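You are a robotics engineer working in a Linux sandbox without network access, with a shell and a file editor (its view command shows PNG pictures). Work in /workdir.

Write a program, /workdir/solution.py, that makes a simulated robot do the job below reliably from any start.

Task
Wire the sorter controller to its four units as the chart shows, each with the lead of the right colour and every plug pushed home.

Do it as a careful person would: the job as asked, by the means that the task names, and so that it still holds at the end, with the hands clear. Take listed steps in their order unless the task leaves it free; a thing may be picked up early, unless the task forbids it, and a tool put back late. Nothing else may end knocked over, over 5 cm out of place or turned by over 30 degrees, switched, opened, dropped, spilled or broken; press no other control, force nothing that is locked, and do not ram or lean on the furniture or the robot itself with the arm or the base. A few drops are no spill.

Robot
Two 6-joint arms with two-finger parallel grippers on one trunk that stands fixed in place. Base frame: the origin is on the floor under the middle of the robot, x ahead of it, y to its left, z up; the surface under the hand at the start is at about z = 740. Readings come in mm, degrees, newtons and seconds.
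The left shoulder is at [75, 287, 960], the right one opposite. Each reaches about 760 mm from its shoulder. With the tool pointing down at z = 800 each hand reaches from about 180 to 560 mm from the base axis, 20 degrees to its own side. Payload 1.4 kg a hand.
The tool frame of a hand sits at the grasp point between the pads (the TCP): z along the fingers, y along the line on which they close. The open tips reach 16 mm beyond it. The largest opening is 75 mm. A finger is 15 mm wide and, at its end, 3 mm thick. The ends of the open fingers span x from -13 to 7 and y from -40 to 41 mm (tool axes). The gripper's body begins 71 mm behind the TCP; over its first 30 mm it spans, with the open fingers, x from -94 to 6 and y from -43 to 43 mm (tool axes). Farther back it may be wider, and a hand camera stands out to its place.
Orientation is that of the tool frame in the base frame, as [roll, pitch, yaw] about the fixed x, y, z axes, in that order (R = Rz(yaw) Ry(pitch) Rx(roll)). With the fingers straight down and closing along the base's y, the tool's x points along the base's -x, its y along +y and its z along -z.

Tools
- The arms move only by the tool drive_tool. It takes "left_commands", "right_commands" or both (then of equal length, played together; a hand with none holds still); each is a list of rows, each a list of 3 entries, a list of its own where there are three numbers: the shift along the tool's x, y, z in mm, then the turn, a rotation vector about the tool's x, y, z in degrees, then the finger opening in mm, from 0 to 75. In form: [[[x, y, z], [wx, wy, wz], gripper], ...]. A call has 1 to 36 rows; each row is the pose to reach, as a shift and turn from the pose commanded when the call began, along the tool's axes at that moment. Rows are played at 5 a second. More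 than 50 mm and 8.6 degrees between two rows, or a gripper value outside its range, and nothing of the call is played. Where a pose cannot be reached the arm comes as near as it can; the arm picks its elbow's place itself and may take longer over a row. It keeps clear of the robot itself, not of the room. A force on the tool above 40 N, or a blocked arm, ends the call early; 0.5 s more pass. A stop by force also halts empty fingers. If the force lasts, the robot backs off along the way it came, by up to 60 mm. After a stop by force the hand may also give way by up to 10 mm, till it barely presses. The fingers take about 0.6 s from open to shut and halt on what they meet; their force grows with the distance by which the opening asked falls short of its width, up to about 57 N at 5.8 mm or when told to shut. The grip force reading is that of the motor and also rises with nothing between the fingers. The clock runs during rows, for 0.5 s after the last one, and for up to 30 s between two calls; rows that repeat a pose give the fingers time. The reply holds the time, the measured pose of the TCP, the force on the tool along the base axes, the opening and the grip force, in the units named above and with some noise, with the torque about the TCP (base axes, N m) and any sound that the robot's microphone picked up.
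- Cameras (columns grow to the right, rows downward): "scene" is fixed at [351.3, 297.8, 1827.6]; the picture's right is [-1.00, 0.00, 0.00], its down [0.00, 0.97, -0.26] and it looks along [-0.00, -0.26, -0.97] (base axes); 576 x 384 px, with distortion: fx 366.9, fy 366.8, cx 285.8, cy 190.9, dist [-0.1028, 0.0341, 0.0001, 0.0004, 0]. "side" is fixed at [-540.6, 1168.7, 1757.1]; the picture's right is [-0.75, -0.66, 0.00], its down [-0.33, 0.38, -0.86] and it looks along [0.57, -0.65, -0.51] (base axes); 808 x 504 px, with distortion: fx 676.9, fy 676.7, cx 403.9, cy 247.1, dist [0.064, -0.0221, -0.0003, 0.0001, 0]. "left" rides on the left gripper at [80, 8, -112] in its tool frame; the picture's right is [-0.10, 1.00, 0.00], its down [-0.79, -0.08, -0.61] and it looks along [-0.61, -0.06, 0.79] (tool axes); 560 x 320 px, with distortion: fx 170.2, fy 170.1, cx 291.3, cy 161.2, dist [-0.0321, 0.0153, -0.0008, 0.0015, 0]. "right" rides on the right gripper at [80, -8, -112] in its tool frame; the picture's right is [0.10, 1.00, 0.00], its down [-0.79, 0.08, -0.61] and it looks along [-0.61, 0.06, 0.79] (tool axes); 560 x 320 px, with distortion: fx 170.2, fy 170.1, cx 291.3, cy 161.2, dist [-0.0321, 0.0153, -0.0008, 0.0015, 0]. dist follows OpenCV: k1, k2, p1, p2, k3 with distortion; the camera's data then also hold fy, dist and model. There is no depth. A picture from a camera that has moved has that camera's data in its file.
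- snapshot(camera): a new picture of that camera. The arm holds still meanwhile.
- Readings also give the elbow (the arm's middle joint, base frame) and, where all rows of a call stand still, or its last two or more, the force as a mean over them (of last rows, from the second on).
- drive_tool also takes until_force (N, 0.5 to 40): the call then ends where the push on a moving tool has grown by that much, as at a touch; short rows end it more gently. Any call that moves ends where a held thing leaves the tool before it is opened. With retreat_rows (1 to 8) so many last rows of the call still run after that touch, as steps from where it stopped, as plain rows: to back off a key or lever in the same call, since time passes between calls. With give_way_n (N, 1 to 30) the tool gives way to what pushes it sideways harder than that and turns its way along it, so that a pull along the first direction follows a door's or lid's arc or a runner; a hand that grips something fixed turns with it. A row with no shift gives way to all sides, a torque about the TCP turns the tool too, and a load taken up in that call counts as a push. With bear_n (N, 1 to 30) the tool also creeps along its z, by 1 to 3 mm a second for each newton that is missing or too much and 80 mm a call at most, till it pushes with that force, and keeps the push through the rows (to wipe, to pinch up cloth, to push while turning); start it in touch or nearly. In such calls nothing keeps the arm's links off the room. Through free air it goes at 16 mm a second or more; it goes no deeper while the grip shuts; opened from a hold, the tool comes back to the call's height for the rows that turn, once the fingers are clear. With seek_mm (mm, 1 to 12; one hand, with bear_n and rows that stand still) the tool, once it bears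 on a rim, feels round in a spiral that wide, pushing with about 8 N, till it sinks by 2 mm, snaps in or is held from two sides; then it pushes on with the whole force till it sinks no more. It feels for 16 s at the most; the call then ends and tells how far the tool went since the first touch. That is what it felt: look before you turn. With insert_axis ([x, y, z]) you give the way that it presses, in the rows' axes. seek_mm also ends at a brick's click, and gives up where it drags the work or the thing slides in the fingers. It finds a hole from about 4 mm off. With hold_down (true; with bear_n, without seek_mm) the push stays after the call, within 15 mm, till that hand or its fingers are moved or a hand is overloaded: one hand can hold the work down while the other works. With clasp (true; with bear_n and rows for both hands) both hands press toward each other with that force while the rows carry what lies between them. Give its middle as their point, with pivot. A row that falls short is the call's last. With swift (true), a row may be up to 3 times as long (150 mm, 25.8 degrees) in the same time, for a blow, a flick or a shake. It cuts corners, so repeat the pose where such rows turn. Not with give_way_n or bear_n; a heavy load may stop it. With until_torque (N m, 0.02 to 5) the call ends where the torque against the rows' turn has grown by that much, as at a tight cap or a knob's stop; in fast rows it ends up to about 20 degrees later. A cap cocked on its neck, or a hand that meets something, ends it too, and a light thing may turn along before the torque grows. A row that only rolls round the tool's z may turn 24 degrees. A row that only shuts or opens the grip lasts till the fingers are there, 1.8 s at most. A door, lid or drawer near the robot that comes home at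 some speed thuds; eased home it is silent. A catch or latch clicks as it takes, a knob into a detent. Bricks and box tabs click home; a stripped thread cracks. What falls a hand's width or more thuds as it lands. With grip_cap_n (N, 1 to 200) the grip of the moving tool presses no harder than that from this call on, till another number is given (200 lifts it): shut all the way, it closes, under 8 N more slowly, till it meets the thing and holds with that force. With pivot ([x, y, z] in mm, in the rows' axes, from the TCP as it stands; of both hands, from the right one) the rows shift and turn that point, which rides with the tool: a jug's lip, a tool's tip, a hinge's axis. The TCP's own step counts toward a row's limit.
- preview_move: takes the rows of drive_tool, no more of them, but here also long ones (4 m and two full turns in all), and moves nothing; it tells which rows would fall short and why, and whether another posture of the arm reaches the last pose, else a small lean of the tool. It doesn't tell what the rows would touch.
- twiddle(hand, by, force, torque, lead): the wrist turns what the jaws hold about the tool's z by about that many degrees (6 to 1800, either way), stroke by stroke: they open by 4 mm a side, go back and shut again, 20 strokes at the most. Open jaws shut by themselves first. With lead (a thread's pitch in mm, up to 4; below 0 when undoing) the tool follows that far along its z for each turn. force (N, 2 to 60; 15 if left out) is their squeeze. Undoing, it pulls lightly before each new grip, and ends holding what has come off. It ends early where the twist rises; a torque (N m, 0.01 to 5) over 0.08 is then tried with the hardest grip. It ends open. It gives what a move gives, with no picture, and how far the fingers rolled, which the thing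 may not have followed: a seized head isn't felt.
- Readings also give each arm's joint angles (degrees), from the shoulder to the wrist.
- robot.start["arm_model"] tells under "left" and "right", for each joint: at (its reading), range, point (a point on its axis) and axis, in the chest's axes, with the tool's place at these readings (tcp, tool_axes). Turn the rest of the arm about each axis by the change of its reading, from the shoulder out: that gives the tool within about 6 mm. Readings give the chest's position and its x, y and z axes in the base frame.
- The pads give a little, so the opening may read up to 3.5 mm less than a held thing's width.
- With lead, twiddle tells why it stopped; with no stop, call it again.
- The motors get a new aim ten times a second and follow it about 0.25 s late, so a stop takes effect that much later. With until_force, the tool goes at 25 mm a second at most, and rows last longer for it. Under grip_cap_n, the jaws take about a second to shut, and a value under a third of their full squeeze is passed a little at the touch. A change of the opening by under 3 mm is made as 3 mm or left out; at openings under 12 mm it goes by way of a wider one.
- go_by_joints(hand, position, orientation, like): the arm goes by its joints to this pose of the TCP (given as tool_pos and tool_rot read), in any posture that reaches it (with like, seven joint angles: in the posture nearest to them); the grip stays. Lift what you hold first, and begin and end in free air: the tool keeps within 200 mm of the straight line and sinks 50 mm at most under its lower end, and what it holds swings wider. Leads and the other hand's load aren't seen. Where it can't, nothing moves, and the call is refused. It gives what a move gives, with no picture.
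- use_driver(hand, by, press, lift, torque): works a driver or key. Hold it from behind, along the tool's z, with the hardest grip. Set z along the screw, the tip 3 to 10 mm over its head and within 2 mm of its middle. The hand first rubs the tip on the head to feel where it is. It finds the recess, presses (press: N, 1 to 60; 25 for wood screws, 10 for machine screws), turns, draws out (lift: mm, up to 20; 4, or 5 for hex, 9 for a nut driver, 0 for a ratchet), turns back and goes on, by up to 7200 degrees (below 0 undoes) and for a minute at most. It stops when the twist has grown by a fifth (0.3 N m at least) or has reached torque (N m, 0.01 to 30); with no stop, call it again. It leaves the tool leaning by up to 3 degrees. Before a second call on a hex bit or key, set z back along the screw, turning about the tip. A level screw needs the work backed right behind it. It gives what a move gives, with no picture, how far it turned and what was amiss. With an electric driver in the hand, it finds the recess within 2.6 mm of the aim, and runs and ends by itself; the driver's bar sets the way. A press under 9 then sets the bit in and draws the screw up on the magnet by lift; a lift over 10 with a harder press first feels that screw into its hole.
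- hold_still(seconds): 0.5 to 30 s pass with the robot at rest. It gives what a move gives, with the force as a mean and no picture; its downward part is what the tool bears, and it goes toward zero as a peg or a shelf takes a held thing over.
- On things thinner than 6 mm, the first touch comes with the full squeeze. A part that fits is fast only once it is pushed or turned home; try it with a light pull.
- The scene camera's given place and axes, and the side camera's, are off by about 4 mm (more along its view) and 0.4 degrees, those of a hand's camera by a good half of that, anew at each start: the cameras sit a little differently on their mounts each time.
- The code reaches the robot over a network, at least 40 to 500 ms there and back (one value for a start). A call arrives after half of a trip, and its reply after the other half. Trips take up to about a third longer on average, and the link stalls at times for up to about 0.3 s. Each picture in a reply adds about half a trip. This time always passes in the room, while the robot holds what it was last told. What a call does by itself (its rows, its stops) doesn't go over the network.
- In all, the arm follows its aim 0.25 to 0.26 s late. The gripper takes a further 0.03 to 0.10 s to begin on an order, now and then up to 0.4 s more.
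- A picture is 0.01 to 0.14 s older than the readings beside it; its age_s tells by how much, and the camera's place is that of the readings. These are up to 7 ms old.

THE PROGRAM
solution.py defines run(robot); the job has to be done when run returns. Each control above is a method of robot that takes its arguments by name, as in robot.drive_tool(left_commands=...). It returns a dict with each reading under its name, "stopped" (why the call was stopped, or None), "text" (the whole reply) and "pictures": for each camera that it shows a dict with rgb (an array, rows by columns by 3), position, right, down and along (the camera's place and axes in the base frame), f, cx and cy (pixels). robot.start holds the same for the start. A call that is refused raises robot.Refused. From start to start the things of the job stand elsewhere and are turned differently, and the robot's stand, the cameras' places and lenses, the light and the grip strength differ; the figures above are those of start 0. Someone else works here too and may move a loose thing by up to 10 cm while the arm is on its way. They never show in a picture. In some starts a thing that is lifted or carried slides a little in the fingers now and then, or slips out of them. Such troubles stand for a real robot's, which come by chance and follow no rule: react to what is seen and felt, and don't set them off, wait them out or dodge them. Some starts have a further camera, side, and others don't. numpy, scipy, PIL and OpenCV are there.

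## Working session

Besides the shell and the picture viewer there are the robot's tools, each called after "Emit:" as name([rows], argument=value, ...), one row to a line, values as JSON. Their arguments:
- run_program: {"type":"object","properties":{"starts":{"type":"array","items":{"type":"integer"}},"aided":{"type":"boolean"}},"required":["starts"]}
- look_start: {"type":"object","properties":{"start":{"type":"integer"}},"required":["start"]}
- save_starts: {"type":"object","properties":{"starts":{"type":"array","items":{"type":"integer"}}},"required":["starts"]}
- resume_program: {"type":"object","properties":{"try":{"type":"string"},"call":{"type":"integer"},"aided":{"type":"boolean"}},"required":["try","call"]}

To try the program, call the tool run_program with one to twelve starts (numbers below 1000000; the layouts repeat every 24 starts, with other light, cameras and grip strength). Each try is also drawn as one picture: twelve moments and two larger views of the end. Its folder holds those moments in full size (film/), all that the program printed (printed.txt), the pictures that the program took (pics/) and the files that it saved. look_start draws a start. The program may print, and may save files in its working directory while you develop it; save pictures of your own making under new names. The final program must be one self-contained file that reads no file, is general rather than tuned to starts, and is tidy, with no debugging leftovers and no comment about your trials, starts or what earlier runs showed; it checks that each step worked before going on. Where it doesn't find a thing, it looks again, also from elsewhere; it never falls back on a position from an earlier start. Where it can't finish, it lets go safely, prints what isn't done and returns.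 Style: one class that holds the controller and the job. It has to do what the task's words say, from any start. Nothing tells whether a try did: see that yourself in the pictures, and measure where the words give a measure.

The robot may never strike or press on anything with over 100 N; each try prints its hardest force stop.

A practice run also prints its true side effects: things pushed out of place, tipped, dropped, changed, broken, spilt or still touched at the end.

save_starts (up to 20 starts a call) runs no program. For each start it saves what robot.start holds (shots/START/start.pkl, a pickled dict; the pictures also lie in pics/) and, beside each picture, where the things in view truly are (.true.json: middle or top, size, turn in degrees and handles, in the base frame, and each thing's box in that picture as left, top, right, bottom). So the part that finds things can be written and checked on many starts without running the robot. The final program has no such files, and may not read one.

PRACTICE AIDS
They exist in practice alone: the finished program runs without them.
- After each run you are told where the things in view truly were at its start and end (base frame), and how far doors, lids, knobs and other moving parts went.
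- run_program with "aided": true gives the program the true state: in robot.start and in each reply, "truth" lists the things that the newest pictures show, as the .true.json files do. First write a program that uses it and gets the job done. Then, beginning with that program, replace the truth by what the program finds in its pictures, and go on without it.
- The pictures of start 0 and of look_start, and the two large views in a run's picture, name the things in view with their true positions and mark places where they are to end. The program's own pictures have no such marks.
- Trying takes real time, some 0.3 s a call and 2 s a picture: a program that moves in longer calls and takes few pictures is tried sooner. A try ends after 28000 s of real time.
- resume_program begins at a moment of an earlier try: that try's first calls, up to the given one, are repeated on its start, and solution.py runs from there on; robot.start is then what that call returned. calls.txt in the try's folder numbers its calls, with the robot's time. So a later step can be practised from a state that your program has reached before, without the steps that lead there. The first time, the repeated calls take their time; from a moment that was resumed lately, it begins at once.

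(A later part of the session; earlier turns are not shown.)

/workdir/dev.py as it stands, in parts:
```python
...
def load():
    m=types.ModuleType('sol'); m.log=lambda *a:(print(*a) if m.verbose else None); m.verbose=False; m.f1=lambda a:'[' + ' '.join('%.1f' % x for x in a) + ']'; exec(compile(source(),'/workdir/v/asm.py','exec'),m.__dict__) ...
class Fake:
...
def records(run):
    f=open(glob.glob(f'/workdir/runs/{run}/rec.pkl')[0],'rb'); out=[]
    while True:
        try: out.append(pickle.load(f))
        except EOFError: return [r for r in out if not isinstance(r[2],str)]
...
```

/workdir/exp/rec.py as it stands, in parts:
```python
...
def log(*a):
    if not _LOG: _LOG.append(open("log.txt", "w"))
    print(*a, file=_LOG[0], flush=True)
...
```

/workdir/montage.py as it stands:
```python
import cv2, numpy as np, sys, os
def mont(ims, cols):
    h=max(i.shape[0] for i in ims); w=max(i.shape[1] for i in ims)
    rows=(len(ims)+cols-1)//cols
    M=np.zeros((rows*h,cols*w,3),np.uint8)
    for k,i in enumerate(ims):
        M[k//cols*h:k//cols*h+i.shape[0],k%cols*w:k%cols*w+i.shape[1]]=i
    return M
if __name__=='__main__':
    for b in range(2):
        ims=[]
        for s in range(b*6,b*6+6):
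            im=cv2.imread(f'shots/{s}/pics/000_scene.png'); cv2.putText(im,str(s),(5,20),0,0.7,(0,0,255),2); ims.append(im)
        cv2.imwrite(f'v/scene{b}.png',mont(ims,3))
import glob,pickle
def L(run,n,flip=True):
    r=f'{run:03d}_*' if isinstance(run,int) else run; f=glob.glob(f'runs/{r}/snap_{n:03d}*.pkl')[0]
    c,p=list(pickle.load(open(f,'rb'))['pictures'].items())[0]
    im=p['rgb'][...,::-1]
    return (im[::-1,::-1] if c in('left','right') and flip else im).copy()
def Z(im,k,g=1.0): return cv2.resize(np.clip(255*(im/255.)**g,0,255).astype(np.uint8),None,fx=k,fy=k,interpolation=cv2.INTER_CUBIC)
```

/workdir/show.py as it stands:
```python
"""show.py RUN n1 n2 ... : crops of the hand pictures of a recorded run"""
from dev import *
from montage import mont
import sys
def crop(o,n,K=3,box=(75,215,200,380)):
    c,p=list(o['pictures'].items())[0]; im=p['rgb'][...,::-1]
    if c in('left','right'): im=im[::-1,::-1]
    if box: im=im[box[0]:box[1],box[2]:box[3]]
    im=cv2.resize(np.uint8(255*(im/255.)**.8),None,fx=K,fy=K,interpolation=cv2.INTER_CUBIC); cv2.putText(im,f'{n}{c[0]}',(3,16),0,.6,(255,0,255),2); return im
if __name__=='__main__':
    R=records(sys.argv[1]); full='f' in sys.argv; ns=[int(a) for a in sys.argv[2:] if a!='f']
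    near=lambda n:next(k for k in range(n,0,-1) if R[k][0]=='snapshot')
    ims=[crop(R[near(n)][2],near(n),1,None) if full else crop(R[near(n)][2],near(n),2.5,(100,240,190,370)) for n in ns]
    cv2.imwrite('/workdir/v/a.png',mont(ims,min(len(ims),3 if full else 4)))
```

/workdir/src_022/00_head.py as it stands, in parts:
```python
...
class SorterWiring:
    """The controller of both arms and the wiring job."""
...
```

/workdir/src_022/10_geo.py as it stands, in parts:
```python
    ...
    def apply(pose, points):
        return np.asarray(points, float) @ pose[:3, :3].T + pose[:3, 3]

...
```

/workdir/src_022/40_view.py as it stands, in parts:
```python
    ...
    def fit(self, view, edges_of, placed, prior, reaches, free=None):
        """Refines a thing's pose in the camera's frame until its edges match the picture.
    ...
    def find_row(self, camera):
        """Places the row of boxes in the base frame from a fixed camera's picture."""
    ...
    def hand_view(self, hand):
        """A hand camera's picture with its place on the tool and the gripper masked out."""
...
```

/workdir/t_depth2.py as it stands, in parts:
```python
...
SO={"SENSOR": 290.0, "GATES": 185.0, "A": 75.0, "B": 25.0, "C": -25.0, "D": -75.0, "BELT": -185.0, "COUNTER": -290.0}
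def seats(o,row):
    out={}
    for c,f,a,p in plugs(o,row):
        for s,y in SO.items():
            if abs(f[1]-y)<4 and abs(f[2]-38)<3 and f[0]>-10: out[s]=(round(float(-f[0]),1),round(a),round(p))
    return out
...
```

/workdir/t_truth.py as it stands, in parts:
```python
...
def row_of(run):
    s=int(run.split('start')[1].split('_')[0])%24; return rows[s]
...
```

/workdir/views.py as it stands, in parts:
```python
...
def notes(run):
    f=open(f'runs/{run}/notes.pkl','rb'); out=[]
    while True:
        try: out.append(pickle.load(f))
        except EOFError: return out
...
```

```bash
cd /workdir && cat src/50_plugs* src/60_plan*
```

```text
    # ------------------------------------------------------------------ finding plugs

    def mark_white(self, view):
        """Adds the map of white: what is pale and brighter than the bench around it."""
        view.boxes = np.zeros(view.free.shape, np.uint8)
        for number, solid in enumerate(self.row_solids(), 1):
            self.paint_solid(view, view.boxes, solid, number)
        view.boxes = cv2.dilate(view.boxes, np.ones((3, 3)))
        plain = view.free * (view.boxes == 0) * (view.pale > 0.5) * (view.brightness > 0.5)
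        corner, cell, size = np.array([-330.0, -690.0]), 3.0, (150, 460)
        cells = corner + cell * self.grid(*map(np.arange, size))
        cells = self.pixels(view, np.c_[cells, np.full(len(cells), 7.0)]).reshape(*size, 2)
        shade, known = self.sample(view.brightness, cells), self.sample(np.float32(plain), cells) > 0.99
        spread = [cv2.GaussianBlur(np.float32(layer), (0, 0), 8) + 1e-4 for layer in (shade * known, known)]
        shade = np.uint8(np.clip(np.where(known, shade, spread[0] / spread[1]) * 130, 0, 255))
        shade = np.float32(cv2.medianBlur(shade, 21)) / 130
        rows, columns = np.indices(view.free.shape)
        places, view.depth = self.on_plane(view, np.stack([columns, rows], -1), 7.0)
        view.places, view.depth = places.reshape(*rows.shape, 3), view.depth.reshape(rows.shape)
        ground = self.sample(shade, np.clip((view.places[..., :2] - corner) / cell, 0, np.subtract(size, 1))[..., ::-1])
        view.colours["white"] = np.float32(view.pale * np.clip((view.brightness / ground - 1.05) / 0.1, 0, 1))

    def mark_crossings(self, view):
        """Adds for each colour the map of the other leads, and lets it run on beneath them."""
        seen, view.others = {colour: view.colours[colour] for colour in self.CHART}, {}
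        for colour, match in seen.items():
            others = np.max([seen[other] for other in seen if other != colour], axis=0) * (view.boxes == 0)
            view.others[colour] = cv2.dilate(others, np.ones((3, 3))) * (1 - match)
            closed = cv2.morphologyEx(match, cv2.MORPH_CLOSE, cv2.getStructuringElement(cv2.MORPH_ELLIPSE, (13, 13)))
            view.colours[colour] = np.maximum(match, np.minimum(closed, view.others[colour]))

    def evidence(self, view, colour, place):
        """Two layers: 1 on a plug's colour, -1 off it and 0 where there is no telling; and what may hide it."""
        match = view.colours[colour]
        signs = (2 * match - 1) * view.unblocked
        same = [number for number, box in enumerate(self.BOXES, 1) if box[4] == colour]
        signs[np.isin(view.boxes, same)] = 0
        if place[0] > 0:
            signs[(view.boxes > 0) & (match < 0.5)] = 0
        return np.float32(np.dstack([signs, view.others[colour] * (1 - match) * view.unblocked]))

    def plug_template(self, view, colour, pose):
        """Weights for the evidence around a plug in that pose, and their upper left pixel."""
        def outline(points):
            return self.pixels(view, self.apply(pose, points))

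        def taper(*rings):
            return outline([(x, r * np.cos(a), r * np.sin(a)) for x, r in rings for a in np.arange(8) * np.pi / 4])

        low, high = self.body_solid()
        body = self.grid(*zip(low, high))
        around = outline(self.grid(*zip(low - (12, 4, 3), high + (7, 4, 3))))
        if around.min() < -999:
            return None, None
        corner = np.floor(around.min(0)) - 2
        layers = np.zeros(np.int32(around.max(0) - corner + 4)[::-1], np.uint8)
        parts = [(around, 1), (taper((-28, 4.5), (-48, 5.5)), 0), (taper((-28, 4.2), (-42, 2.8)), 2)]
        if colour == "white":
            parts += [(outline(body), 0), (outline(body[body[:, 2] > 0]), 2)]
        else:
            parts += [(outline(body), 2)]
        for pixels, layer in parts:
            self.paint(layers, pixels - corner, layer)
        inside, outside = layers == 2, layers == 1
        return np.float32(inside / max(1, inside.sum()) - outside / max(1, outside.sum())), corner

    def match_plug(self, view, signs, colour, middle, yaw, pitch):
        """Score and pose of the best place near the middle for a plug with these angles."""
        lean = np.radians(pitch)
        height = 14 * abs(np.sin(lean)) + 7 * np.cos(lean)
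        centre = self.on_plane(view, self.pixels(view, middle[None]), height)[0][0]
        pose = self.pose(centre, yaw, pitch) @ self.pose((14, 0, 0))
        template, corner = self.plug_template(view, colour, pose)
        if template is None or template.size > 90000:
            return -2.0, pose
        play = int(2 + 8 * view.focus[0] / np.linalg.norm(centre - view.pose[:3, 3]))
        window = np.indices(np.array(template.shape) + 2 * play)[::-1].transpose(1, 2, 0) + corner - play
        shown, hidden = cv2.split(self.sample(signs, window, cv2.INTER_NEAREST))
        excused = np.minimum(1.5 * cv2.matchTemplate(hidden, np.maximum(template, 0), cv2.TM_CCORR), 0.6)
        _, score, _, shift = cv2.minMaxLoc(cv2.matchTemplate(shown, template, cv2.TM_CCORR) + excused)
        pose[:3, 3] += self.on_plane(view, self.pixels(view, centre[None]) + shift - play, height)[0][0] - centre
        return score, pose

    def find_plugs(self, view, colour, near=None, within=60.0):
        """The plugs of a colour that lie on the bench in a picture, the likeliest first."""
        mask = (view.colours[colour] > 0.5) & (view.unblocked > 0)
        if colour in ("white", "blue"):
            mask &= view.boxes == 0
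        mask = np.uint8(mask)
        for socket in set(self.CHART[colour]) & set(self.seated):
            low, high = self.apply(self.socket_pose(socket), [(-46, -11, -10), (0, 11, 10)])
            self.paint_solid(view, mask, (low, high), 0)
        thickness = cv2.distanceTransform(mask, cv2.DIST_L2, 5) * view.depth / view.focus[0]
        x, y = view.places[..., 0], view.places[..., 1]
        bulky = cv2.distanceTransform(np.uint8(thickness < 14), cv2.DIST_L2, 5) * view.depth / view.focus[0] < 30
        beyond = x > np.where(np.abs(y) < 325, 88, 150)
        thickness[(x < -270) | beyond | (np.abs(y) > 505) | (view.depth > 480) | bulky] = 0
        if near is not None:
            thickness[np.hypot(x - near[0], y - near[1]) > within] = 0
        plugs = []
        while thickness.max() > (3.0 if colour == "white" else 3.8) and len(plugs) < 10:
            middle = view.places[np.unravel_index(thickness.argmax(), thickness.shape)]
            thickness[np.hypot(x - middle[0], y - middle[1]) < 16] = 0
            plugs.append(self.measure_plug(view, colour, middle))
        found = []
        for plug in sorted(plugs, key=lambda plug: -plug.score):
            if plug.score > 1.25 and all(self.apart(plug, other) > 24 for other in found):
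                found.append(plug)
        return found

    def tail(self, view, colour, pose):
        """How much more of a lead shows behind a plug in that pose than before it."""
        back, aside = self.grid(np.arange(18, 62, 3.0), np.linspace(-1, 1, 21)).T
        eye, shares = self.apply(np.linalg.inv(pose), view.pose[:3, 3]), []
        for way in (-1, 1):
            points = np.c_[way * back - 14, aside * (2 + 0.012 * (back - 18) ** 2), 0.08 * (18 - back)]
            open_to_view = ~self.behind([self.body_solid()], eye, points, -3.0)
            seen = self.sample(view.colours[colour], self.pixels(view, self.apply(pose, points))) * open_to_view
            shares.append(seen.reshape(-1, 21).max(1).sum() / max(4, open_to_view[10::21].sum()))
        return min(shares[0], 1.0) - min(shares[1], 1.0)

    def measure_plug(self, view, colour, middle):
        """Fits a plug lying on the bench to a patch of its colour."""
        signs = self.evidence(view, colour, middle)
        matches = [self.match_plug(view, signs, colour, middle, yaw, 0) for yaw in range(-180, 180, 15)]
        score, pose = max(matches, key=lambda match: match[0] + 0.4 * self.tail(view, colour, match[1])
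                          + 0.08 * match[1][0, 0])
        for turns, pitches in (((-8, -4, 0, 4, 8), (0,)), ((-4, 0, 4), (0, 10, 20))):
            if score > 0.7:
                middle, yaw = self.apply(pose, (-14, 0, 0)), self.angles(pose)[0]
                matches = [(*self.match_plug(view, signs, colour, middle, yaw + turn, pitch), pitch)
                           for turn in turns for pitch in pitches]
                score, pose, _ = max(matches, key=lambda match: match[0] - 0.004 * match[2])
        plug = SimpleNamespace(colour=colour, pose=pose, score=score + 0.3 * self.tail(view, colour, pose), view=view)
        if plug.score > 1.1:
            fitted, agree = self.refine(view, pose)
            plug.pose, plug.score = fitted if agree > 0.7 else pose, plug.score + 0.8 * (agree - 0.75)
        return plug

    def refine(self, view, pose):
        """A lying plug's pose after a fit of its edges, and how well they agree."""
        prior = np.diag([0.03, 0.03, 0.07, 2, 2, 0.5]) ** 2
        found = self.fit(view, self.plug_edges, np.linalg.inv(view.pose) @ pose, prior, (3, 2, 1.5))
        return view.pose @ found.pose, found.agree

    def attitudes(self, plug):
        """The poses with the nose or the tail in the air that would look like the plug in its picture."""
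        middle, yaw = self.apply(plug.pose, (-14, 0, 0)), self.angles(plug.pose)[0]
        signs, poses = self.evidence(plug.view, plug.colour, middle), []
        for pitch in (-30, -20, -10, 10, 20):
            matches = [self.match_plug(plug.view, signs, plug.colour, middle, yaw + turn, pitch) for turn in range(-42, 43, 6)]
            poses += [self.refine(plug.view, pose)[0] for _, pose in sorted(matches, key=lambda match: -match[0])[:3]]
        return poses

    def apart(self, plug, other):
        return np.linalg.norm(self.apply(plug.pose, (-14, 0, 0)) - self.apply(other.pose, (-14, 0, 0)))

    # ------------------------------------------------------------------ room and reach

    def socket_pose(self, socket, x=0.0, y=0.0, z=0.0):
        return self.pose((x, self.SOCKETS[socket] + y, self.SOCKET_Z + z))

    def hand_points(self, opening):
        """Points on the fingers, the gripper's body and the camera, in the tool frame."""
        shares = np.linspace(0, 0.5, 5)[:, None, None, None]
        finger = (self.FINGER[:, None] * shares + self.FINGER * (1 - shares)).reshape(-1, 3) + (0, opening / 2, 0)
        blocks = [self.grid(*np.linspace(low, high, 7).T) for low, high in self.HAND_BLOCKS]
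        return np.vstack([finger, finger * (1, -1, 1), *blocks])

    @staticmethod
    def distance(points, solids):
        """How near the points come to any of the solids; below zero if inside."""
        return min(np.maximum(low - points, points - high).max(1).min() for low, high in solids)

    def clearance(self, pose, opening):
        """How far the hand keeps from the boxes, the seated plugs and the other things on the bench."""
        seated = [((-50, self.SOCKETS[socket] - 8, 30), (0, self.SOCKETS[socket] + 8, 45)) for socket in self.seated]
        return self.distance(self.apply(pose, self.hand_points(opening)), [*self.row_solids(), *seated, *self.KEEP_OUT])

    def neighbours(self, plug):
        return [other for plugs in self.loose.values() for other in plugs if other is not plug]

    def elbow_room(self, pose, opening, plug):
        """How far the hand keeps from the loose plugs but this one."""
        points = self.apply(pose, self.hand_points(opening))
        solids = [self.body_solid(), ((-42, -4, -7), (12, 4, 4))]
        return min([50.0] + [self.distance(self.apply(np.linalg.inv(other.pose), points), solids)
                             for other in self.neighbours(plug)])

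    def ease(self, hand, pose):
        """How easily a hand takes a pose; below zero if it is out of reach."""
        aim, limits = self.as_read(hand, pose), self.arms[hand].limits
        joints, miss = self.solve_joints(hand, aim)
        if miss > 1 or np.minimum(joints - limits[:, 0], limits[:, 1] - joints).min() < 5:
            return -50.0
        points = self.apply(aim, self.hand_points(0))
        margin = np.maximum(points[:, 0] - self.ROBOT_FRONT[0], points[:, 2] - self.ROBOT_FRONT[1]).min()
        return min(joints[2] - 35, 3 * (168 - joints[2]), 100.0 if margin > 0 else margin)

    def best_hand(self, *poses):
        """The hand that takes all the poses most easily, and how easily; the one at work is preferred."""
        eases = {hand: min(self.ease(hand, pose) for pose in poses) for hand in self.HANDS}
        hand = max(eases, key=lambda hand: eases[hand] + 12 * (eases[hand] > 12 and not self.arms[hand].parked))
        return hand, eases[hand]

    def seat_pose(self, socket):
        """The tool's pose with a plug pushed home."""
        return self.hand_pose(self.apply(self.socket_pose(socket), self.GRIP))

    def new_grasp(self, **choices):
        """A way to take a plug: the plain one, but for the given choices."""
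        plain = dict(hand=None, tilt=self.TILT, slant=1, opening=30, aside=0, lift=0, roll=0, crossed=False)
        return SimpleNamespace(**{**plain, **choices})

    def grasp_pose(self, pose, grasp, back=0.0, up=0.0):
        """The tool's pose at the grip on a plug in that pose, or so far back and up from it."""
        yaw, pitch, _ = self.angles(pose)
        x, y, z = self.apply(pose, self.GRIP)
        lowest = 0.5 + grasp.opening / 2 * abs(np.sin(np.radians(grasp.roll)))
        tip = self.apply(self.pose((x, y, max(z, lowest)), yaw), (-back, grasp.aside, up + grasp.lift))
        return self.hand_pose(tip, yaw, grasp.tilt + np.clip(pitch, -14, 5), grasp.roll)

    def grasp_path(self, pose, grasp):
        return [self.grasp_pose(pose, grasp, back * grasp.slant, up) for back, up in (*self.APPROACH, (0, 0))]

    def plan_grasp(self, plug, socket):
        """The hand, its stance and its opening for a plug, or None if the fingers cannot get at it."""
        for tilt, slant in self.STANCES:
            grasp = self.new_grasp(tilt=tilt, slant=slant, crossed=self.crossed(plug) > 0.07)
            if self.fit_fingers(plug, grasp):
                path = self.grasp_path(plug.pose, grasp)
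                for poses in ([path[0], path[3], self.seat_pose(socket)], path[::3]):
                    grasp.hand, ease = self.best_hand(*poses)
                    if min(ease, self.ease(grasp.hand, path[1])) >= 0:
                        return grasp
        return None

    def fit_fingers(self, plug, grasp):
        """Sets a grasp's opening, shift and roll to suit the room round a plug; tells whether any do."""
        for rolls in ((0,), (-12, 12)):
            options = []
            for grasp.roll in rolls:
                for grasp.opening, grasp.aside in ((34, 0), (30, 0), (30, 2), (30, -2), (26, 0), (26, 2), (26, -2)):
                    path = self.grasp_path(plug.pose, grasp)[1:]
                    if all(self.clearance(pose, grasp.opening) > 4 for pose in path[::-1]):
                        room = min(self.elbow_room(path[-1], grasp.opening, plug), grasp.opening / 2 - 8 - abs(grasp.aside))
                        options.append((room, grasp.opening, grasp.aside, grasp.roll))
            if options and max(options)[0] > 1.5:
                _, grasp.opening, grasp.aside, grasp.roll = max(options)
                return True
        return False

    def suits(self, hand, grip, socket):
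        """Whether the hand can push a plug home as it holds it; a flat pin does not enter on its side."""
        pose = self.socket_pose(socket) @ np.linalg.inv(grip)
        low = self.apply(pose, self.hand_points(15))[:, 2].min()
        log(self.robot.n, "   suits", f1((self.clearance(pose, 15), low, self.ease(hand, pose))))  # dbg
        held = self.holds_plug(hand) and (self.colour_of(socket) in self.ROUND or self.reading[hand + "_width"] > 14)
        return held and self.clearance(pose, 15) > 2 and low > 20 and self.ease(hand, pose) > -5

    # ------------------------------------------------------------------ order of work

    def colour_of(self, socket):
        return next(colour for colour, sockets in self.CHART.items() if socket in sockets)

    def empty_sockets(self, colour):
        return [socket for socket in self.CHART[colour] if socket not in self.seated]

    def plug_for(self, socket):
        """The loose plug that belongs in a socket, as it was last seen, or None."""
        colour = self.colour_of(socket)
        plugs, (inner, outer) = self.loose[colour], self.CHART[colour]
        side = np.sign(self.SOCKETS[outer])
        plugs = sorted(plugs, key=lambda plug: side * plug.pose[1, 3])
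        if len(plugs) == 1 and len(self.empty_sockets(colour)) == 2:
            return plugs[0] if (side * plugs[0].pose[1, 3] > 215) == (socket == outer) else None
        return plugs[0 if socket == inner else -1] if plugs else None

    def lane_gap(self, socket, pose):
        """How far the grip on a plug in that pose is from the lead that hangs from a socket."""
        x, y, _ = self.apply(pose, self.GRIP)
        return np.hypot(min(x + 85, 0), y - self.SOCKETS[socket])

    def covers(self, socket, pose):
        """How much the lead from a socket would be in the way of a plug in that pose.

        Where it hangs in the air this goes up to 1; where it sags toward its other end, to 0.3.
        """
        toward = sum(self.SOCKETS[end] - self.SOCKETS[socket] for end in self.CHART[self.colour_of(socket)])
        aside = np.linspace(0, min(abs(toward), 200), 50)
        course = np.c_[-np.interp(aside, *self.SAG), self.SOCKETS[socket] + np.sign(toward) * aside]
        gap = np.linalg.norm(course - self.apply(pose, self.GRIP)[:2], axis=1).min()
        return max(np.clip((44 - self.lane_gap(socket, pose)) / 24, 0, 1), np.clip((36 - gap) / 60, 0, 0.3))

    def crossed(self, plug):
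        """The share of a plug's length along which other leads show on both its sides."""
        sides = [self.apply(plug.pose, self.grid(np.arange(-30, 21, 2.0), [y], [5])) for y in (-12, 12)]
        return min(self.sample(plug.view.others[plug.colour], self.pixels(plug.view, side)).mean() for side in sides)

    def strain(self, plug, socket, y):
        """What speaks against taking a plug to that place: it would tug at its other end, or drag that off the bench."""
        end = next(end for end in self.CHART[plug.colour] if end != socket)
        if end in self.seated:
            return 3 * max(0, abs(y - self.SOCKETS[end]) - 320)
        others = [other.pose[:2, 3] for other in self.loose[plug.colour] if other is not plug]
        return sum((0.3 if min(x, plug.pose[0, 3]) > -125 else 5) * max(0, abs(y - place) - abs(plug.pose[1, 3] - place) - 80)
                   for x, place in others)

    def free_spot(self, plug, socket, hand, tilt):
        """A clear place for a plug that the hand reaches at that tilt, and from which it can go to its socket."""
        def cost(spot):
            x, y = spot[:2, 3]
            crowd = sum(max(0, 55 - np.hypot((x - other.pose[0, 3]) / 2, y - other.pose[1, 3]))
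                        for other in self.neighbours(plug))
            lanes = sum(self.covers(other, spot) * (5 if other in self.seated else 1) for other in self.SOCKETS if other != socket)
            ways = 0.15 * abs(y - self.SOCKETS[socket]) + 0.6 * abs(y - plug.pose[1, 3])
            again = sum(max(0, 50 - np.hypot(x - place[0], y - place[1])) for place in self.tried_at[socket])
            return 6 * crowd + 3 * again + 200 * lanes + self.strain(plug, socket, y) + ways - x

        spots = sorted((self.pose((x, y, 7)) for x, y in self.grid((-28, -45, -65, -85), np.arange(-430, 431, 5.0))), key=cost)
        for spot in spots[:120]:
            tip = self.apply(spot, self.GRIP)
            reached = all(self.ease(hand, self.hand_pose(tip + (0, 0, up), 0, tilt)) > 0 for up in (0, self.CARRY_HEIGHT))
            if reached and self.best_hand(self.hand_pose(tip), self.seat_pose(socket))[1] > 0:
                return spot
        return spots[0]

    def cost(self, socket):
        """What speaks against filling a socket next.

        The controller's ends come first, for they lie close together and the other ends would
        shove them into each other; if it can be helped, no lead is hung or drawn over a loose plug.
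        """
        plug, cost = self.plug_for(socket), 2.0 * self.failures[socket]
        if plug is None:
            return cost - 3
        inner, outer = self.CHART[plug.colour]
        if socket == outer:
            cost += 3 * (inner not in self.seated) + 4 * any(ends[0] not in self.seated for ends in self.CHART.values())
        low, high = sorted((plug.pose[1, 3], self.SOCKETS[socket]))
        for other in self.neighbours(plug):
            cost += 3 * self.covers(socket, other.pose) + 1.2 * (low < other.pose[1, 3] < high)
        cost += 8 * self.crossed(plug) + 30 * (self.waits_for.get(socket) in self.open_sockets())
        cost -= np.interp(plug.pose[0, 3], (-140, -90), (0.7, 0)) + 12 * self.stranded(plug) * (self.failures[socket] < 2)
        return cost + 0.4 * self.arms[self.HANDS[int(self.SOCKETS[socket] < 0)]].parked

    def stranded(self, plug):
        """Whether a plug lies at the bench's edge or deep among the boxes, where later leads would cut it off."""
        x, y = plug.pose[:2, 3]
        return bool(x < -152 or x > (12 if abs(y) < 352 else 70))

    def open_sockets(self):
        return [socket for socket in self.SOCKETS
                if socket not in self.seated and self.failures[socket] < self.MOST_FAILURES]

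    def in_lane(self, socket):
        """The other sockets whose loose plugs lie where this one's lead would hang."""
        plugs = {other: self.plug_for(other) for other in self.open_sockets() if other != socket}
        return [other for other, plug in plugs.items()
                if plug is not None and self.covers(socket, plug.pose) > 0.5 and self.shifts[other] < 3]

    def next_step(self):
        """The socket whose plug is next, and whether that goes in or only out of the way."""
        socket = min(self.open_sockets(), key=self.cost)
        plug = self.plug_for(socket)
        if plug is None:
            return socket, True
        urgent = self.stranded(plug)
        if self.in_lane(socket) and not urgent:
            socket, urgent = self.in_lane(socket)[0], True
        inner = self.CHART[self.colour_of(socket)][0]
        early = urgent and socket != inner and inner in self.open_sockets() and self.shifts[socket] < 3
        return socket, not (early or self.in_lane(socket))
```

```bash
cd /workdir && cat > t_agree.py <<'E'
from dev import *
import sys,glob,pickle
for f in sorted(sum([glob.glob(f'runs/{p}/notes.pkl') for p in sys.argv[1:]],[])):
    N=[];g=open(f,'rb')
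    try:
        while 1: N.append(pickle.load(g))
    except EOFError: pass
    a=np.array([n[2][2] for n in N if n[1]=='look']); pl=np.array([n[2][3] for n in N if n[1]=='look'])
    print(f.split('/')[1],len(a),np.percentile(a,[0,5,25,50,95]).round(2),'unplaced',(~pl).sum(), np.sort(a[~pl]).round(2)[:12])
E
python3 t_agree.py '048*' '038*' '031*'; python3 show.py 048_start82 358 362 363 f
```

```text
031_start26 80 [0.55 0.66 0.75 0.85 0.98] unplaced 4 [0.55 0.59 0.6  0.63]
031_start28 97 [0.61 0.68 0.75 0.81 0.96] unplaced 2 [0.61 0.66]
031_start34 124 [0.45 0.72 0.78 0.83 0.95] unplaced 1 [0.45]
031_start39 92 [0.63 0.68 0.75 0.83 0.95] unplaced 2 [0.63 0.65]
031_start42 90 [0.59 0.65 0.72 0.81 0.95] unplaced 7 [0.59 0.62 0.63 0.64 0.65 0.65 0.65]
031_start45 78 [0.65 0.67 0.76 0.84 0.95] unplaced 2 [0.65 0.65]
031_start46 103 [0.61 0.67 0.78 0.84 0.96] unplaced 5 [0.61 0.62 0.63 0.65 0.65]
031_start47 87 [0.6  0.69 0.75 0.8  0.93] unplaced 2 [0.6  0.62]
031_start51 82 [0.66 0.69 0.77 0.82 0.94] unplaced 0 []
031_start53 87 [0.5  0.64 0.71 0.79 0.93] unplaced 10 [0.5  0.61 0.63 0.64 0.64 0.64 0.64 0.64 0.65 0.65]
031_start65 88 [0.56 0.63 0.69 0.75 0.93] unplaced 10 [0.56 0.6  0.6  0.61 0.63 0.63 0.64 0.66 0.66 0.66]
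031_start68 87 [0.58 0.62 0.68 0.72 0.87] unplaced 16 [0.58 0.59 0.59 0.62 0.62 0.62 0.63 0.63 0.63 0.63 0.63 0.63]
038_start30 125 [0.65 0.72 0.78 0.83 0.94] unplaced 1 [0.65]
038_start32 84 [0.64 0.65 0.73 0.79 0.93] unplaced 6 [0.64 0.64 0.65 0.65 0.65 0.66]
038_start37 87 [0.63 0.67 0.74 0.81 0.91] unplaced 3 [0.63 0.63 0.65]
038_start40 76 [0.64 0.68 0.74 0.81 0.95] unplaced 1 [0.64]
038_start48 90 [0.54 0.62 0.73 0.82 0.95] unplaced 8 [0.54 0.6  0.61 0.61 0.62 0.63 0.64 0.65]
038_start49 88 [0.66 0.69 0.76 0.84 0.96] unplaced 0 []
038_start55 116 [0.62 0.72 0.77 0.82 0.94] unplaced 1 [0.62]
038_start57 94 [0.62 0.7  0.78 0.82 0.94] unplaced 3 [0.62 0.63 0.66]
038_start59 114 [0.63 0.68 0.73 0.78 0.9 ] unplaced 5 [0.63 0.64 0.65 0.65 0.66]
038_start60 83 [0.62 0.67 0.72 0.79 0.94] unplaced 2 [0.62 0.63]
038_start62 73 [0.62 0.68 0.74 0.77 0.93] unplaced 3 [0.62 0.64 0.64]
038_start67 92 [0.65 0.7  0.78 0.83 0.95] unplaced 1 [0.65]
048_start69 82 [0.63 0.69 0.76 0.85 0.96] unplaced 2 [0.63 0.66]
048_start70 114 [0.58 0.62 0.76 0.82 0.95] unplaced 8 [0.58 0.6  0.6  0.61 0.61 0.62 0.63 0.66]
048_start71 87 [0.61 0.66 0.74 0.82 0.93] unplaced 6 [0.61 0.62 0.63 0.64 0.66 0.66]
048_start72 121 [0.38 0.64 0.73 0.79 0.87] unplaced 9 [0.38 0.46 0.52 0.6  0.62 0.62 0.64 0.65 0.66]
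048_start73 96 [0.57 0.61 0.69 0.75 0.87] unplaced 20 [0.57 0.59 0.61 0.61 0.61 0.61 0.62 0.62 0.62 0.63 0.63 0.63]
048_start74 88 [0.61 0.67 0.76 0.81 0.95] unplaced 4 [0.61 0.63 0.63 0.63]
048_start75 82 [0.63 0.69 0.76 0.83 0.96] unplaced 1 [0.63]
048_start76 95 [0.59 0.68 0.75 0.82 0.95] unplaced 3 [0.59 0.63 0.64]
048_start77 82 [0.61 0.7  0.79 0.84 0.95] unplaced 2 [0.61 0.63]
048_start78 78 [0.62 0.63 0.7  0.74 0.91] unplaced 11 [0.62 0.62 0.62 0.63 0.63 0.65 0.65 0.65 0.65 0.66 0.66]
048_start79 109 [0.54 0.61 0.68 0.74 0.88] unplaced 19 [0.54 0.56 0.58 0.59 0.59 0.61 0.61 0.62 0.62 0.64 0.64 0.64]
048_start82 122 [0.49 0.63 0.7  0.78 0.94] unplaced 14 [0.49 0.55 0.56 0.6  0.62 0.62 0.63 0.63 0.63 0.64 0.64 0.65]
```

View /workdir/v/a.png

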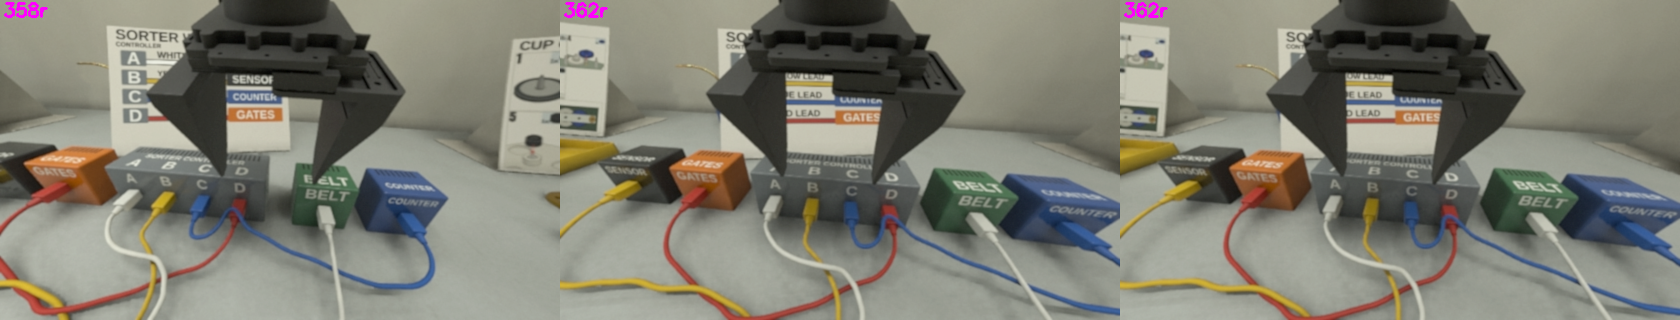

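```bash
cd /workdir && cat dev.py t_depth2.py t_look.py | head -120
```

```text
"""offline helpers: assemble the class, replay saved pictures"""
import glob, pickle, types, numpy as np, cv2, os
np.set_printoptions(precision=2,suppress=True,linewidth=200)
def source(parts=None):
    return ''.join(open(f).read() for f in sorted(glob.glob('/workdir/src/*.py')))
def load():
    m=types.ModuleType('sol'); m.log=lambda *a:(print(*a) if m.verbose else None); m.verbose=False; m.f1=lambda a:'[' + ' '.join('%.1f' % x for x in a) + ']'; exec(compile(source(),'/workdir/v/asm.py','exec'),m.__dict__); open('/workdir/v/asm.py','w').write(source()); return m
class Fake:
    def __init__(s,start): s.start=start; s.next=None
    n=0
    def note(s,*a): pass
    def snapshot(s,camera): return s.next
def draw(J,view,edges,pose,im,k,col=(0,255,0)):
    e=edges(np.linalg.inv(pose)[:3,3],1.5); uv=J.project(view,J.apply(pose,e[:,:3]))
    for a in uv:
        if a[0]>-999: cv2.circle(im,tuple(np.int32(((a+.5)*k-.5)*8)),7,col,-1,cv2.LINE_AA,3)
def big(view,k): return cv2.resize(np.uint8(255*view.rgb[...,::-1]**.8),None,fx=k,fy=k,interpolation=cv2.INTER_CUBIC)
def records(run):
    f=open(glob.glob(f'/workdir/runs/{run}/rec.pkl')[0],'rb'); out=[]
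    while True:
        try: out.append(pickle.load(f))
        except EOFError: return [r for r in out if not isinstance(r[2],str)]
class Replay:
    class Refused(Exception): pass
    class Ended(BaseException): pass
    def __init__(s,run): s.rec=records(run); s.start=s.rec[0][2]; s.n=0
    def note(s,*a): pass
    def __getattr__(s,name):
        def call(**kw):
            s.n+=1
            if s.n>=len(s.rec) or s.rec[s.n][0]!=name: raise s.Ended(f'{s.n} {name}')
            o=s.rec[s.n][2]
            if isinstance(o,str): raise s.Refused(o)
            return o
        return call
def replay_views(m,run,upto=10**9):
    """runs look() over every hand picture of a recorded run"""
    R=records(run); f=Fake(R[0][2]); J=m.SorterWiring(f); out={}
    for n,(name,kw,o) in enumerate(R[:upto+1]):
        if n==0 or isinstance(o,str): continue
        if name=='snapshot':
            f.next=o
            if kw['camera']=='scene': J.row,_=J.find_row('scene')
            elif kw['camera'] in J.HANDS: out[n]=J.look(kw['camera']); out[n].tool=J.tool(kw['camera']); out[n].reading=J.reading
        elif 't' in o: J.reading=o
    return J,out
def zoom(J,v,P,K=8,size=(300,220),extra=()):
    im=big(v,K); 
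    raw=im.copy(); draw(J,v,J.plug_edges,np.linalg.inv(v.pose)@P,im,K)
    for pts in extra:
        for a in J.pixels(v,J.apply(P,pts)): cv2.circle(im,tuple(np.int32((a+.5)*K)),2,(255,0,255),-1)
    c=np.int32(J.pixels(v,J.apply(P,[(-14,0,0)]))[0]*K); c=np.clip(c,size,[560*K-size[0],320*K-size[1]])
    return [i[c[1]-size[1]:c[1]+size[1],c[0]-size[0]:c[0]+size[0]][::-1,::-1] for i in (raw,im)]
"""true depth of seated plugs over time against the measured one"""
from t_truth import *
SO={"SENSOR": 290.0, "GATES": 185.0, "A": 75.0, "B": 25.0, "C": -25.0, "D": -75.0, "BELT": -185.0, "COUNTER": -290.0}
def seats(o,row):
    out={}
    for c,f,a,p in plugs(o,row):
        for s,y in SO.items():
            if abs(f[1]-y)<4 and abs(f[2]-38)<3 and f[0]>-10: out[s]=(round(float(-f[0]),1),round(a),round(p))
    return out
if __name__=='__main__':
    run,s=sys.argv[1:3]; R=records(run); row=row_of(run); last=None
    M={int(l.split()[0]):' '.join(l.split()[3:6]) for l in open(f'runs/{run}/log.txt') if f' seat {s} ' in l}
    for n,(name,kw,o) in enumerate(R):
        if isinstance(o,str): continue
        t=seats(o,row).get(s)
        if (t and t!=last) or n in M or (o.get('heard') and t!=last): print(n,t,o.get('heard') or '',M.get(n,''),end=' ; ')
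        last=t or last
    print()
from dev import *
import time,sys
from montage import mont
m=load()
for s in (3,10):
    run=f'runs/006_start{s}'
    S=lambda n: pickle.load(open(glob.glob(f'{run}/snap_{n:03d}*')[0],'rb'))
    st=pickle.load(open(f'shots/{s}/start.pkl','rb')); r=Fake(st); J=m.SorterWiring(r)
    r.next=S(11); J.row,sc=J.find_row('scene'); print(J.row[:3,3],J.angles(J.row),sc)
    for h,n0 in(('left',0),('right',5)):
        for k in range(1,6):
            o=S(n0+k); J.reading=o['read']; r.next=o; J.arms[h].mount=np.zeros(3); ok=J.calibrate_mount(h); print(h,o['read'][h+'_width'],ok,J.arms[h].mount)
        J.arms[h].mount=np.zeros(3)
    ims=[]
    for h,ns in(('left',range(13,28)),('right',range(28,43))):
        for n in ns:
            o=S(n); J.reading=o['read']; r.next=o; t=time.time(); before=J.tool(h); v=J.look(h); after=J.tool(h)
            print(n,h,v.placed,round(v.match.agree,2),v.match.count,'d',after[:3,3]-before[:3,3],J.angles(after@np.linalg.inv(before)),after[:3,3],round(time.time()-t,2))
            if n in(13,15,17,21,28,33):
                im=big(v,2); draw(J,v,J.row_edges,np.linalg.inv(v.pose),im,2); ims.append(im[::-1,::-1])
    cv2.imwrite(f'v/a{s}.png',mont(ims,2))
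```

```bash
cd /workdir && cat > t_wrong.py <<'E'
"""agreement of wrong matches of the row, and how far low-scoring ones are from the right pose"""
from dev import *
import sys
from scipy.spatial.transform import Rotation as Ro
m=load(); rng=np.random.default_rng(0)
def notes(run):
    N=[];g=open(f'runs/{run}/notes.pkl','rb')
    try:
        while 1: N.append(pickle.load(g))
    except EOFError: return N
out=[]
for run in sys.argv[1:]:
    R=records(run); f=Fake(R[0][2]); J=m.SorterWiring(f); L={n:v for n,t,v in notes(run) if t=='look'}
    for n,(name,kw,o) in enumerate(R):
        if n==0: continue
        if name=='snapshot':
            f.next=o
            if kw['camera']=='scene': J.row,_=J.find_row('scene')
            elif n in L and L[n][3] and n%3==0:
                v=J.hand_view(kw['camera']); P=L[n][0]
                for k in range(6):
                    w=P[:3,3]+(-40,0,30); T=np.eye(4); T[:3,:3]=Ro.from_rotvec(rng.normal(size=3)*3,degrees=True).as_matrix(); T[:3,3]=w-T[:3,:3]@w+rng.normal(size=3)*5
                    r=J.fit(v,J.row_edges,np.linalg.inv(T@P),np.diag([.03]*3+[5]*3)**2,(6,4,3,2,1.5))
                    tipc=J.apply(np.linalg.inv(P),J.apply(L[n][1],J.FINGERTIP))
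                    e=np.linalg.norm(J.apply(np.linalg.inv(r.pose),tipc)-J.apply(P,tipc))
                    out.append((e,r.agree,L[n][2],r.count))
        elif 't' in o: J.reading=o
out=np.array(out)
for lo,hi in((0,1),(1,2),(2,3),(3,5),(5,8),(8,15),(15,100)):
    k=(out[:,0]>=lo)&(out[:,0]<hi)&(out[:,3]>40); print(lo,hi,k.sum(),np.percentile(out[k,1],[5,50,90,99,100]),np.percentile(out[k,1]/out[k,2],[5,50,90,99]))
E
time python3 t_wrong.py 048_start82 048_start73 048_start77 048_start69 048_start79
```

```text
0 1 55 [0.69 0.82 0.94 0.98 0.98] [0.98 1.   1.01 1.02]
1 2 18 [0.34 0.73 0.88 0.95 0.96] [0.47 0.99 1.05 1.08]
2 3 15 [0.32 0.48 0.85 0.87 0.88] [0.42 0.62 1.03 1.06]
3 5 28 [0.2  0.34 0.64 0.8  0.82] [0.26 0.42 0.9  1.02]
5 8 62 [0.19 0.33 0.53 0.69 0.8 ] [0.24 0.41 0.63 1.02]
8 15 247 [0.16 0.29 0.45 0.61 0.69] [0.2  0.36 0.59 0.77]
15 100 421 [0.14 0.23 0.39 0.5  0.59] [0.18 0.29 0.49 0.66]
real	0m25.006s
user	0m46.790s
sys	0m0.375s
```

```bash
cd /workdir && cat t_truth.py | head -30; cat > t_seat3.py <<'E'
"""collects the inspection views with the truth"""
from t_depth2 import *
from t_wrong0 import notes
m=load(); out=[]
for f in sorted(sum([glob.glob(f'runs/{p}/log.txt') for p in sys.argv[1:]],[])):
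    run=f.split('/')[1]; R=records(run); row=row_of(run); T=[]; cur={}
    L={n:v for n,t,v in notes(run) if t=='look'}
    for name,kw,o in R:
        cur={**cur,**seats(o,row)}; T.append(cur)
    ns={}
    for l in open(f):
        w=l.split()
        if len(w)>5 and w[1]=='seat' and w[2] in T[int(w[0])] and float(w[5])>-.5: ns.setdefault(int(w[0]),[]).append((w[2],float(w[3]),float(w[4])))
    for n,ss in ns.items():
        o=R[n][2]; cam=R[n][1]['camera']; rd=next(R[k][2] for k in range(n,-1,-1) if R[k][0]!='snapshot')
        out.append(dict(run=run,n=n,cam=cam,pic=o['pictures'][cam],read={k:v for k,v in rd.items() if k not in('pictures','truth','text')},pose=L[n][0],tool=L[n][1],seats=ss,truth=T[n],row=row))
pickle.dump(out,open('v/seat3.pkl','wb')); print(len(out))
E
cat > t_wrong0.py <<'E'
import pickle
def notes(run):
    N=[];g=open(f'runs/{run}/notes.pkl','rb')
    try:
        while 1: N.append(pickle.load(g))
    except EOFError: return N
E
python3 t_seat3.py '031*' '038*' '048*'; ls -la v/seat3.pkl; df -h /workdir | tail -1
```

```text
"""true plug places (front, heading, pitch; row frame) whenever they change"""
from dev import *
import sys
rows=pickle.load(open('v/rows.pkl','rb'))
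def plugs(o,row):
    out=[]
    for t in o.get('truth',[]):
        if 'plug' in t['name']:
            c=t['name'].split()[0]; a=np.radians(t['yaw']+90); p=np.radians(t["tilt"]-90); d=np.array([np.cos(a)*np.cos(p),np.sin(a)*np.cos(p),np.sin(p)])
            f=np.array(t['centre'])-(row[0],row[1],740)+d*(28-(10 if c in('white','red') else 13))/2
            out.append((c,f,(t['yaw']+270)%360-180,t["tilt"]-90))
    return out
def row_of(run):
    s=int(run.split('start')[1].split('_')[0])%24; return rows[s]
if __name__=='__main__':
    run=sys.argv[1]; R=records(run); row=row_of(run); cols=sys.argv[2]; lo,hi=(int(sys.argv[3]),int(sys.argv[4])) if len(sys.argv)>3 else (0,9999)
    last=[]
    for n,(name,kw,o) in enumerate(R):
        if isinstance(o,str): continue
        new=[]
        for c,f,a,p in plugs(o,row):
            if c[0] not in cols: continue
            if not any(c==c2 and np.abs(f-f2).max()<1.3 and abs(a-a2)<2.5 for c2,f2,a2,p2 in last):
                new.append('%s(%.0f,%.0f,%.0f|%d,%d)'%(c[0],*f,a,p))
                same=[i for i,x in enumerate(last) if x[0]==c]
                if len(same)>=2: last.pop(min(same,key=lambda i:np.linalg.norm(last[i][1]-f)))
                last.append((c,f,a,p))
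        if new and lo<=n<=hi: print(n,*new,end=' ; ')
    print()
448
-rw-r--r-- 1 agent agent 241804095 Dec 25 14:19 v/seat3.pkl
/dev/vda        252G   12G   70G  14% /
```

```bash
cd /workdir && cat > t_seat4.py <<'E'
from t_depth2 import *
D=pickle.load(open('v/seat3.pkl','rb'))
from collections import defaultdict
G=defaultdict(list)
for d in D:
    y=d['pose'][1,3]
    for s,g,a in d['seats']:
        t=d['truth'][s]
        if a>.55: G[s,t[0]].append((y-SO[s],g,t[1],t[2]))
for s in SO:
    for t in sorted({k[1] for k in G if k[0]==s}):
        if t>3: continue
        A=np.array(G[s,t]); print(s,t,len(A),'yaw',np.percentile(A[:,2],[5,95]),'pitch',np.percentile(A[:,3],[5,95]),end=' | ')
        for lo,hi in((-120,-65),(-65,-15),(-15,15),(15,65),(65,120)):
            k=(A[:,0]>=lo)&(A[:,0]<hi)
            print('%.1f±%.1f(%d)'%(A[k,1].mean(),A[k,1].std(),k.sum()) if k.sum() else '   -   ',end='  ')
        print()
E
python3 t_seat4.py
```

```text
SENSOR -0.5 36 yaw [-1.  0.] pitch [-1.  1.] |    -     -0.3±0.4(21)     -     -0.3±0.3(15)     -     
SENSOR 0.5 33 yaw [-1.  0.] pitch [-2.  2.] |    -     0.0±0.5(22)     -     -0.3±0.5(11)     -     
GATES -0.0 72 yaw [-1.  0.] pitch [-0.45  2.  ] |    -     0.1±0.1(4)     -     -0.0±0.4(65)  0.3±0.0(3)  
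GATES 1.0 7 yaw [-1.  0.] pitch [-0.1  2. ] |    -        -        -     0.4±0.1(6)  0.4±0.0(1)  
GATES 2.0 2 yaw [1. 1.] pitch [-1. -1.] |    -     1.0±0.0(1)     -     1.1±0.0(1)     -     
A 0.0 80 yaw [-0.05  0.05] pitch [0. 2.] | 0.0±0.2(29)  0.1±0.3(15)  0.4±1.4(9)  -0.1±0.4(27)     -     
A 1.0 11 yaw [-2.   2.5] pitch [1.  3.5] | 0.5±0.2(3)  0.3±0.1(3)  0.3±0.1(2)  0.6±0.4(3)     -     
A 3.0 4 yaw [1. 2.] pitch [-3.  0.] |    -        -        -     2.4±0.7(4)     -     
B -0.5 31 yaw [0. 0.] pitch [0. 0.] | -0.2±0.1(4)  -0.2±0.2(10)  -0.4±0.0(4)  -0.4±0.2(8)  -0.4±0.1(5)  
B 0.5 127 yaw [-1.  1.] pitch [-1.  1.] | -0.1±0.7(23)  0.1±0.5(43)  0.0±0.7(17)  -0.2±0.4(23)  -0.0±0.5(21)  
B 2.5 1 yaw [-6. -6.] pitch [0. 0.] |    -        -        -        -     1.7±0.0(1)  
C -0.5 7 yaw [0. 0.] pitch [0. 1.] | -0.5±0.0(1)  -0.4±0.1(2)  -0.5±0.1(2)  -0.6±0.0(1)  -0.2±0.0(1)  
C 0.5 124 yaw [-1.  0.] pitch [0. 2.] | 0.0±0.4(18)  0.1±0.3(30)  0.2±0.3(11)  0.1±0.4(50)  -0.1±0.3(15)  
C 2.5 2 yaw [0.3 5.7] pitch [1.05 1.95] |    -     2.3±0.0(1)  2.0±0.0(1)     -        -     
D 0.0 42 yaw [0. 1.] pitch [0. 2.] |    -     -0.1±0.3(13)  -0.1±0.5(5)  -0.1±0.2(10)  0.0±0.2(14)  
D 1.0 47 yaw [-2.7  1. ] pitch [0. 3.] |    -     0.4±0.4(11)  0.1±0.5(6)  0.2±0.2(8)  0.2±0.4(22)  
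D 2.0 3 yaw [-1.9 -0.1] pitch [0.  1.8] |    -     1.3±0.0(1)  0.9±0.0(1)     -     1.3±0.0(1)  
D 3.0 1 yaw [-3. -3.] pitch [1. 1.] |    -        -     2.9±0.0(1)     -        -     
BELT -0.0 37 yaw [0. 1.] pitch [-1.  1.] | -0.2±0.2(4)  -0.0±0.4(32)     -     -0.6±0.0(1)     -     
BELT 1.0 40 yaw [-1.  1.] pitch [0.   3.05] | 0.4±0.1(2)  0.5±0.3(37)     -     0.2±0.0(1)     -     
COUNTER -0.5 4 yaw [0. 0.] pitch [0. 0.] |    -     -0.3±0.1(2)     -     0.1±0.2(2)     -     
COUNTER 0.5 98 yaw [0. 0.] pitch [-2.  2.] |    -     -0.0±0.4(33)     -     0.0±0.4(65)     -     
COUNTER 1.5 4 yaw [0. 0.] pitch [0.  1.7] |    -     1.1±0.2(2)     -     0.9±0.1(2)     -     
COUNTER 2.5 1 yaw [1. 1.] pitch [-2. -2.] |    -     0.9±0.0(1)     -        -        -     
```

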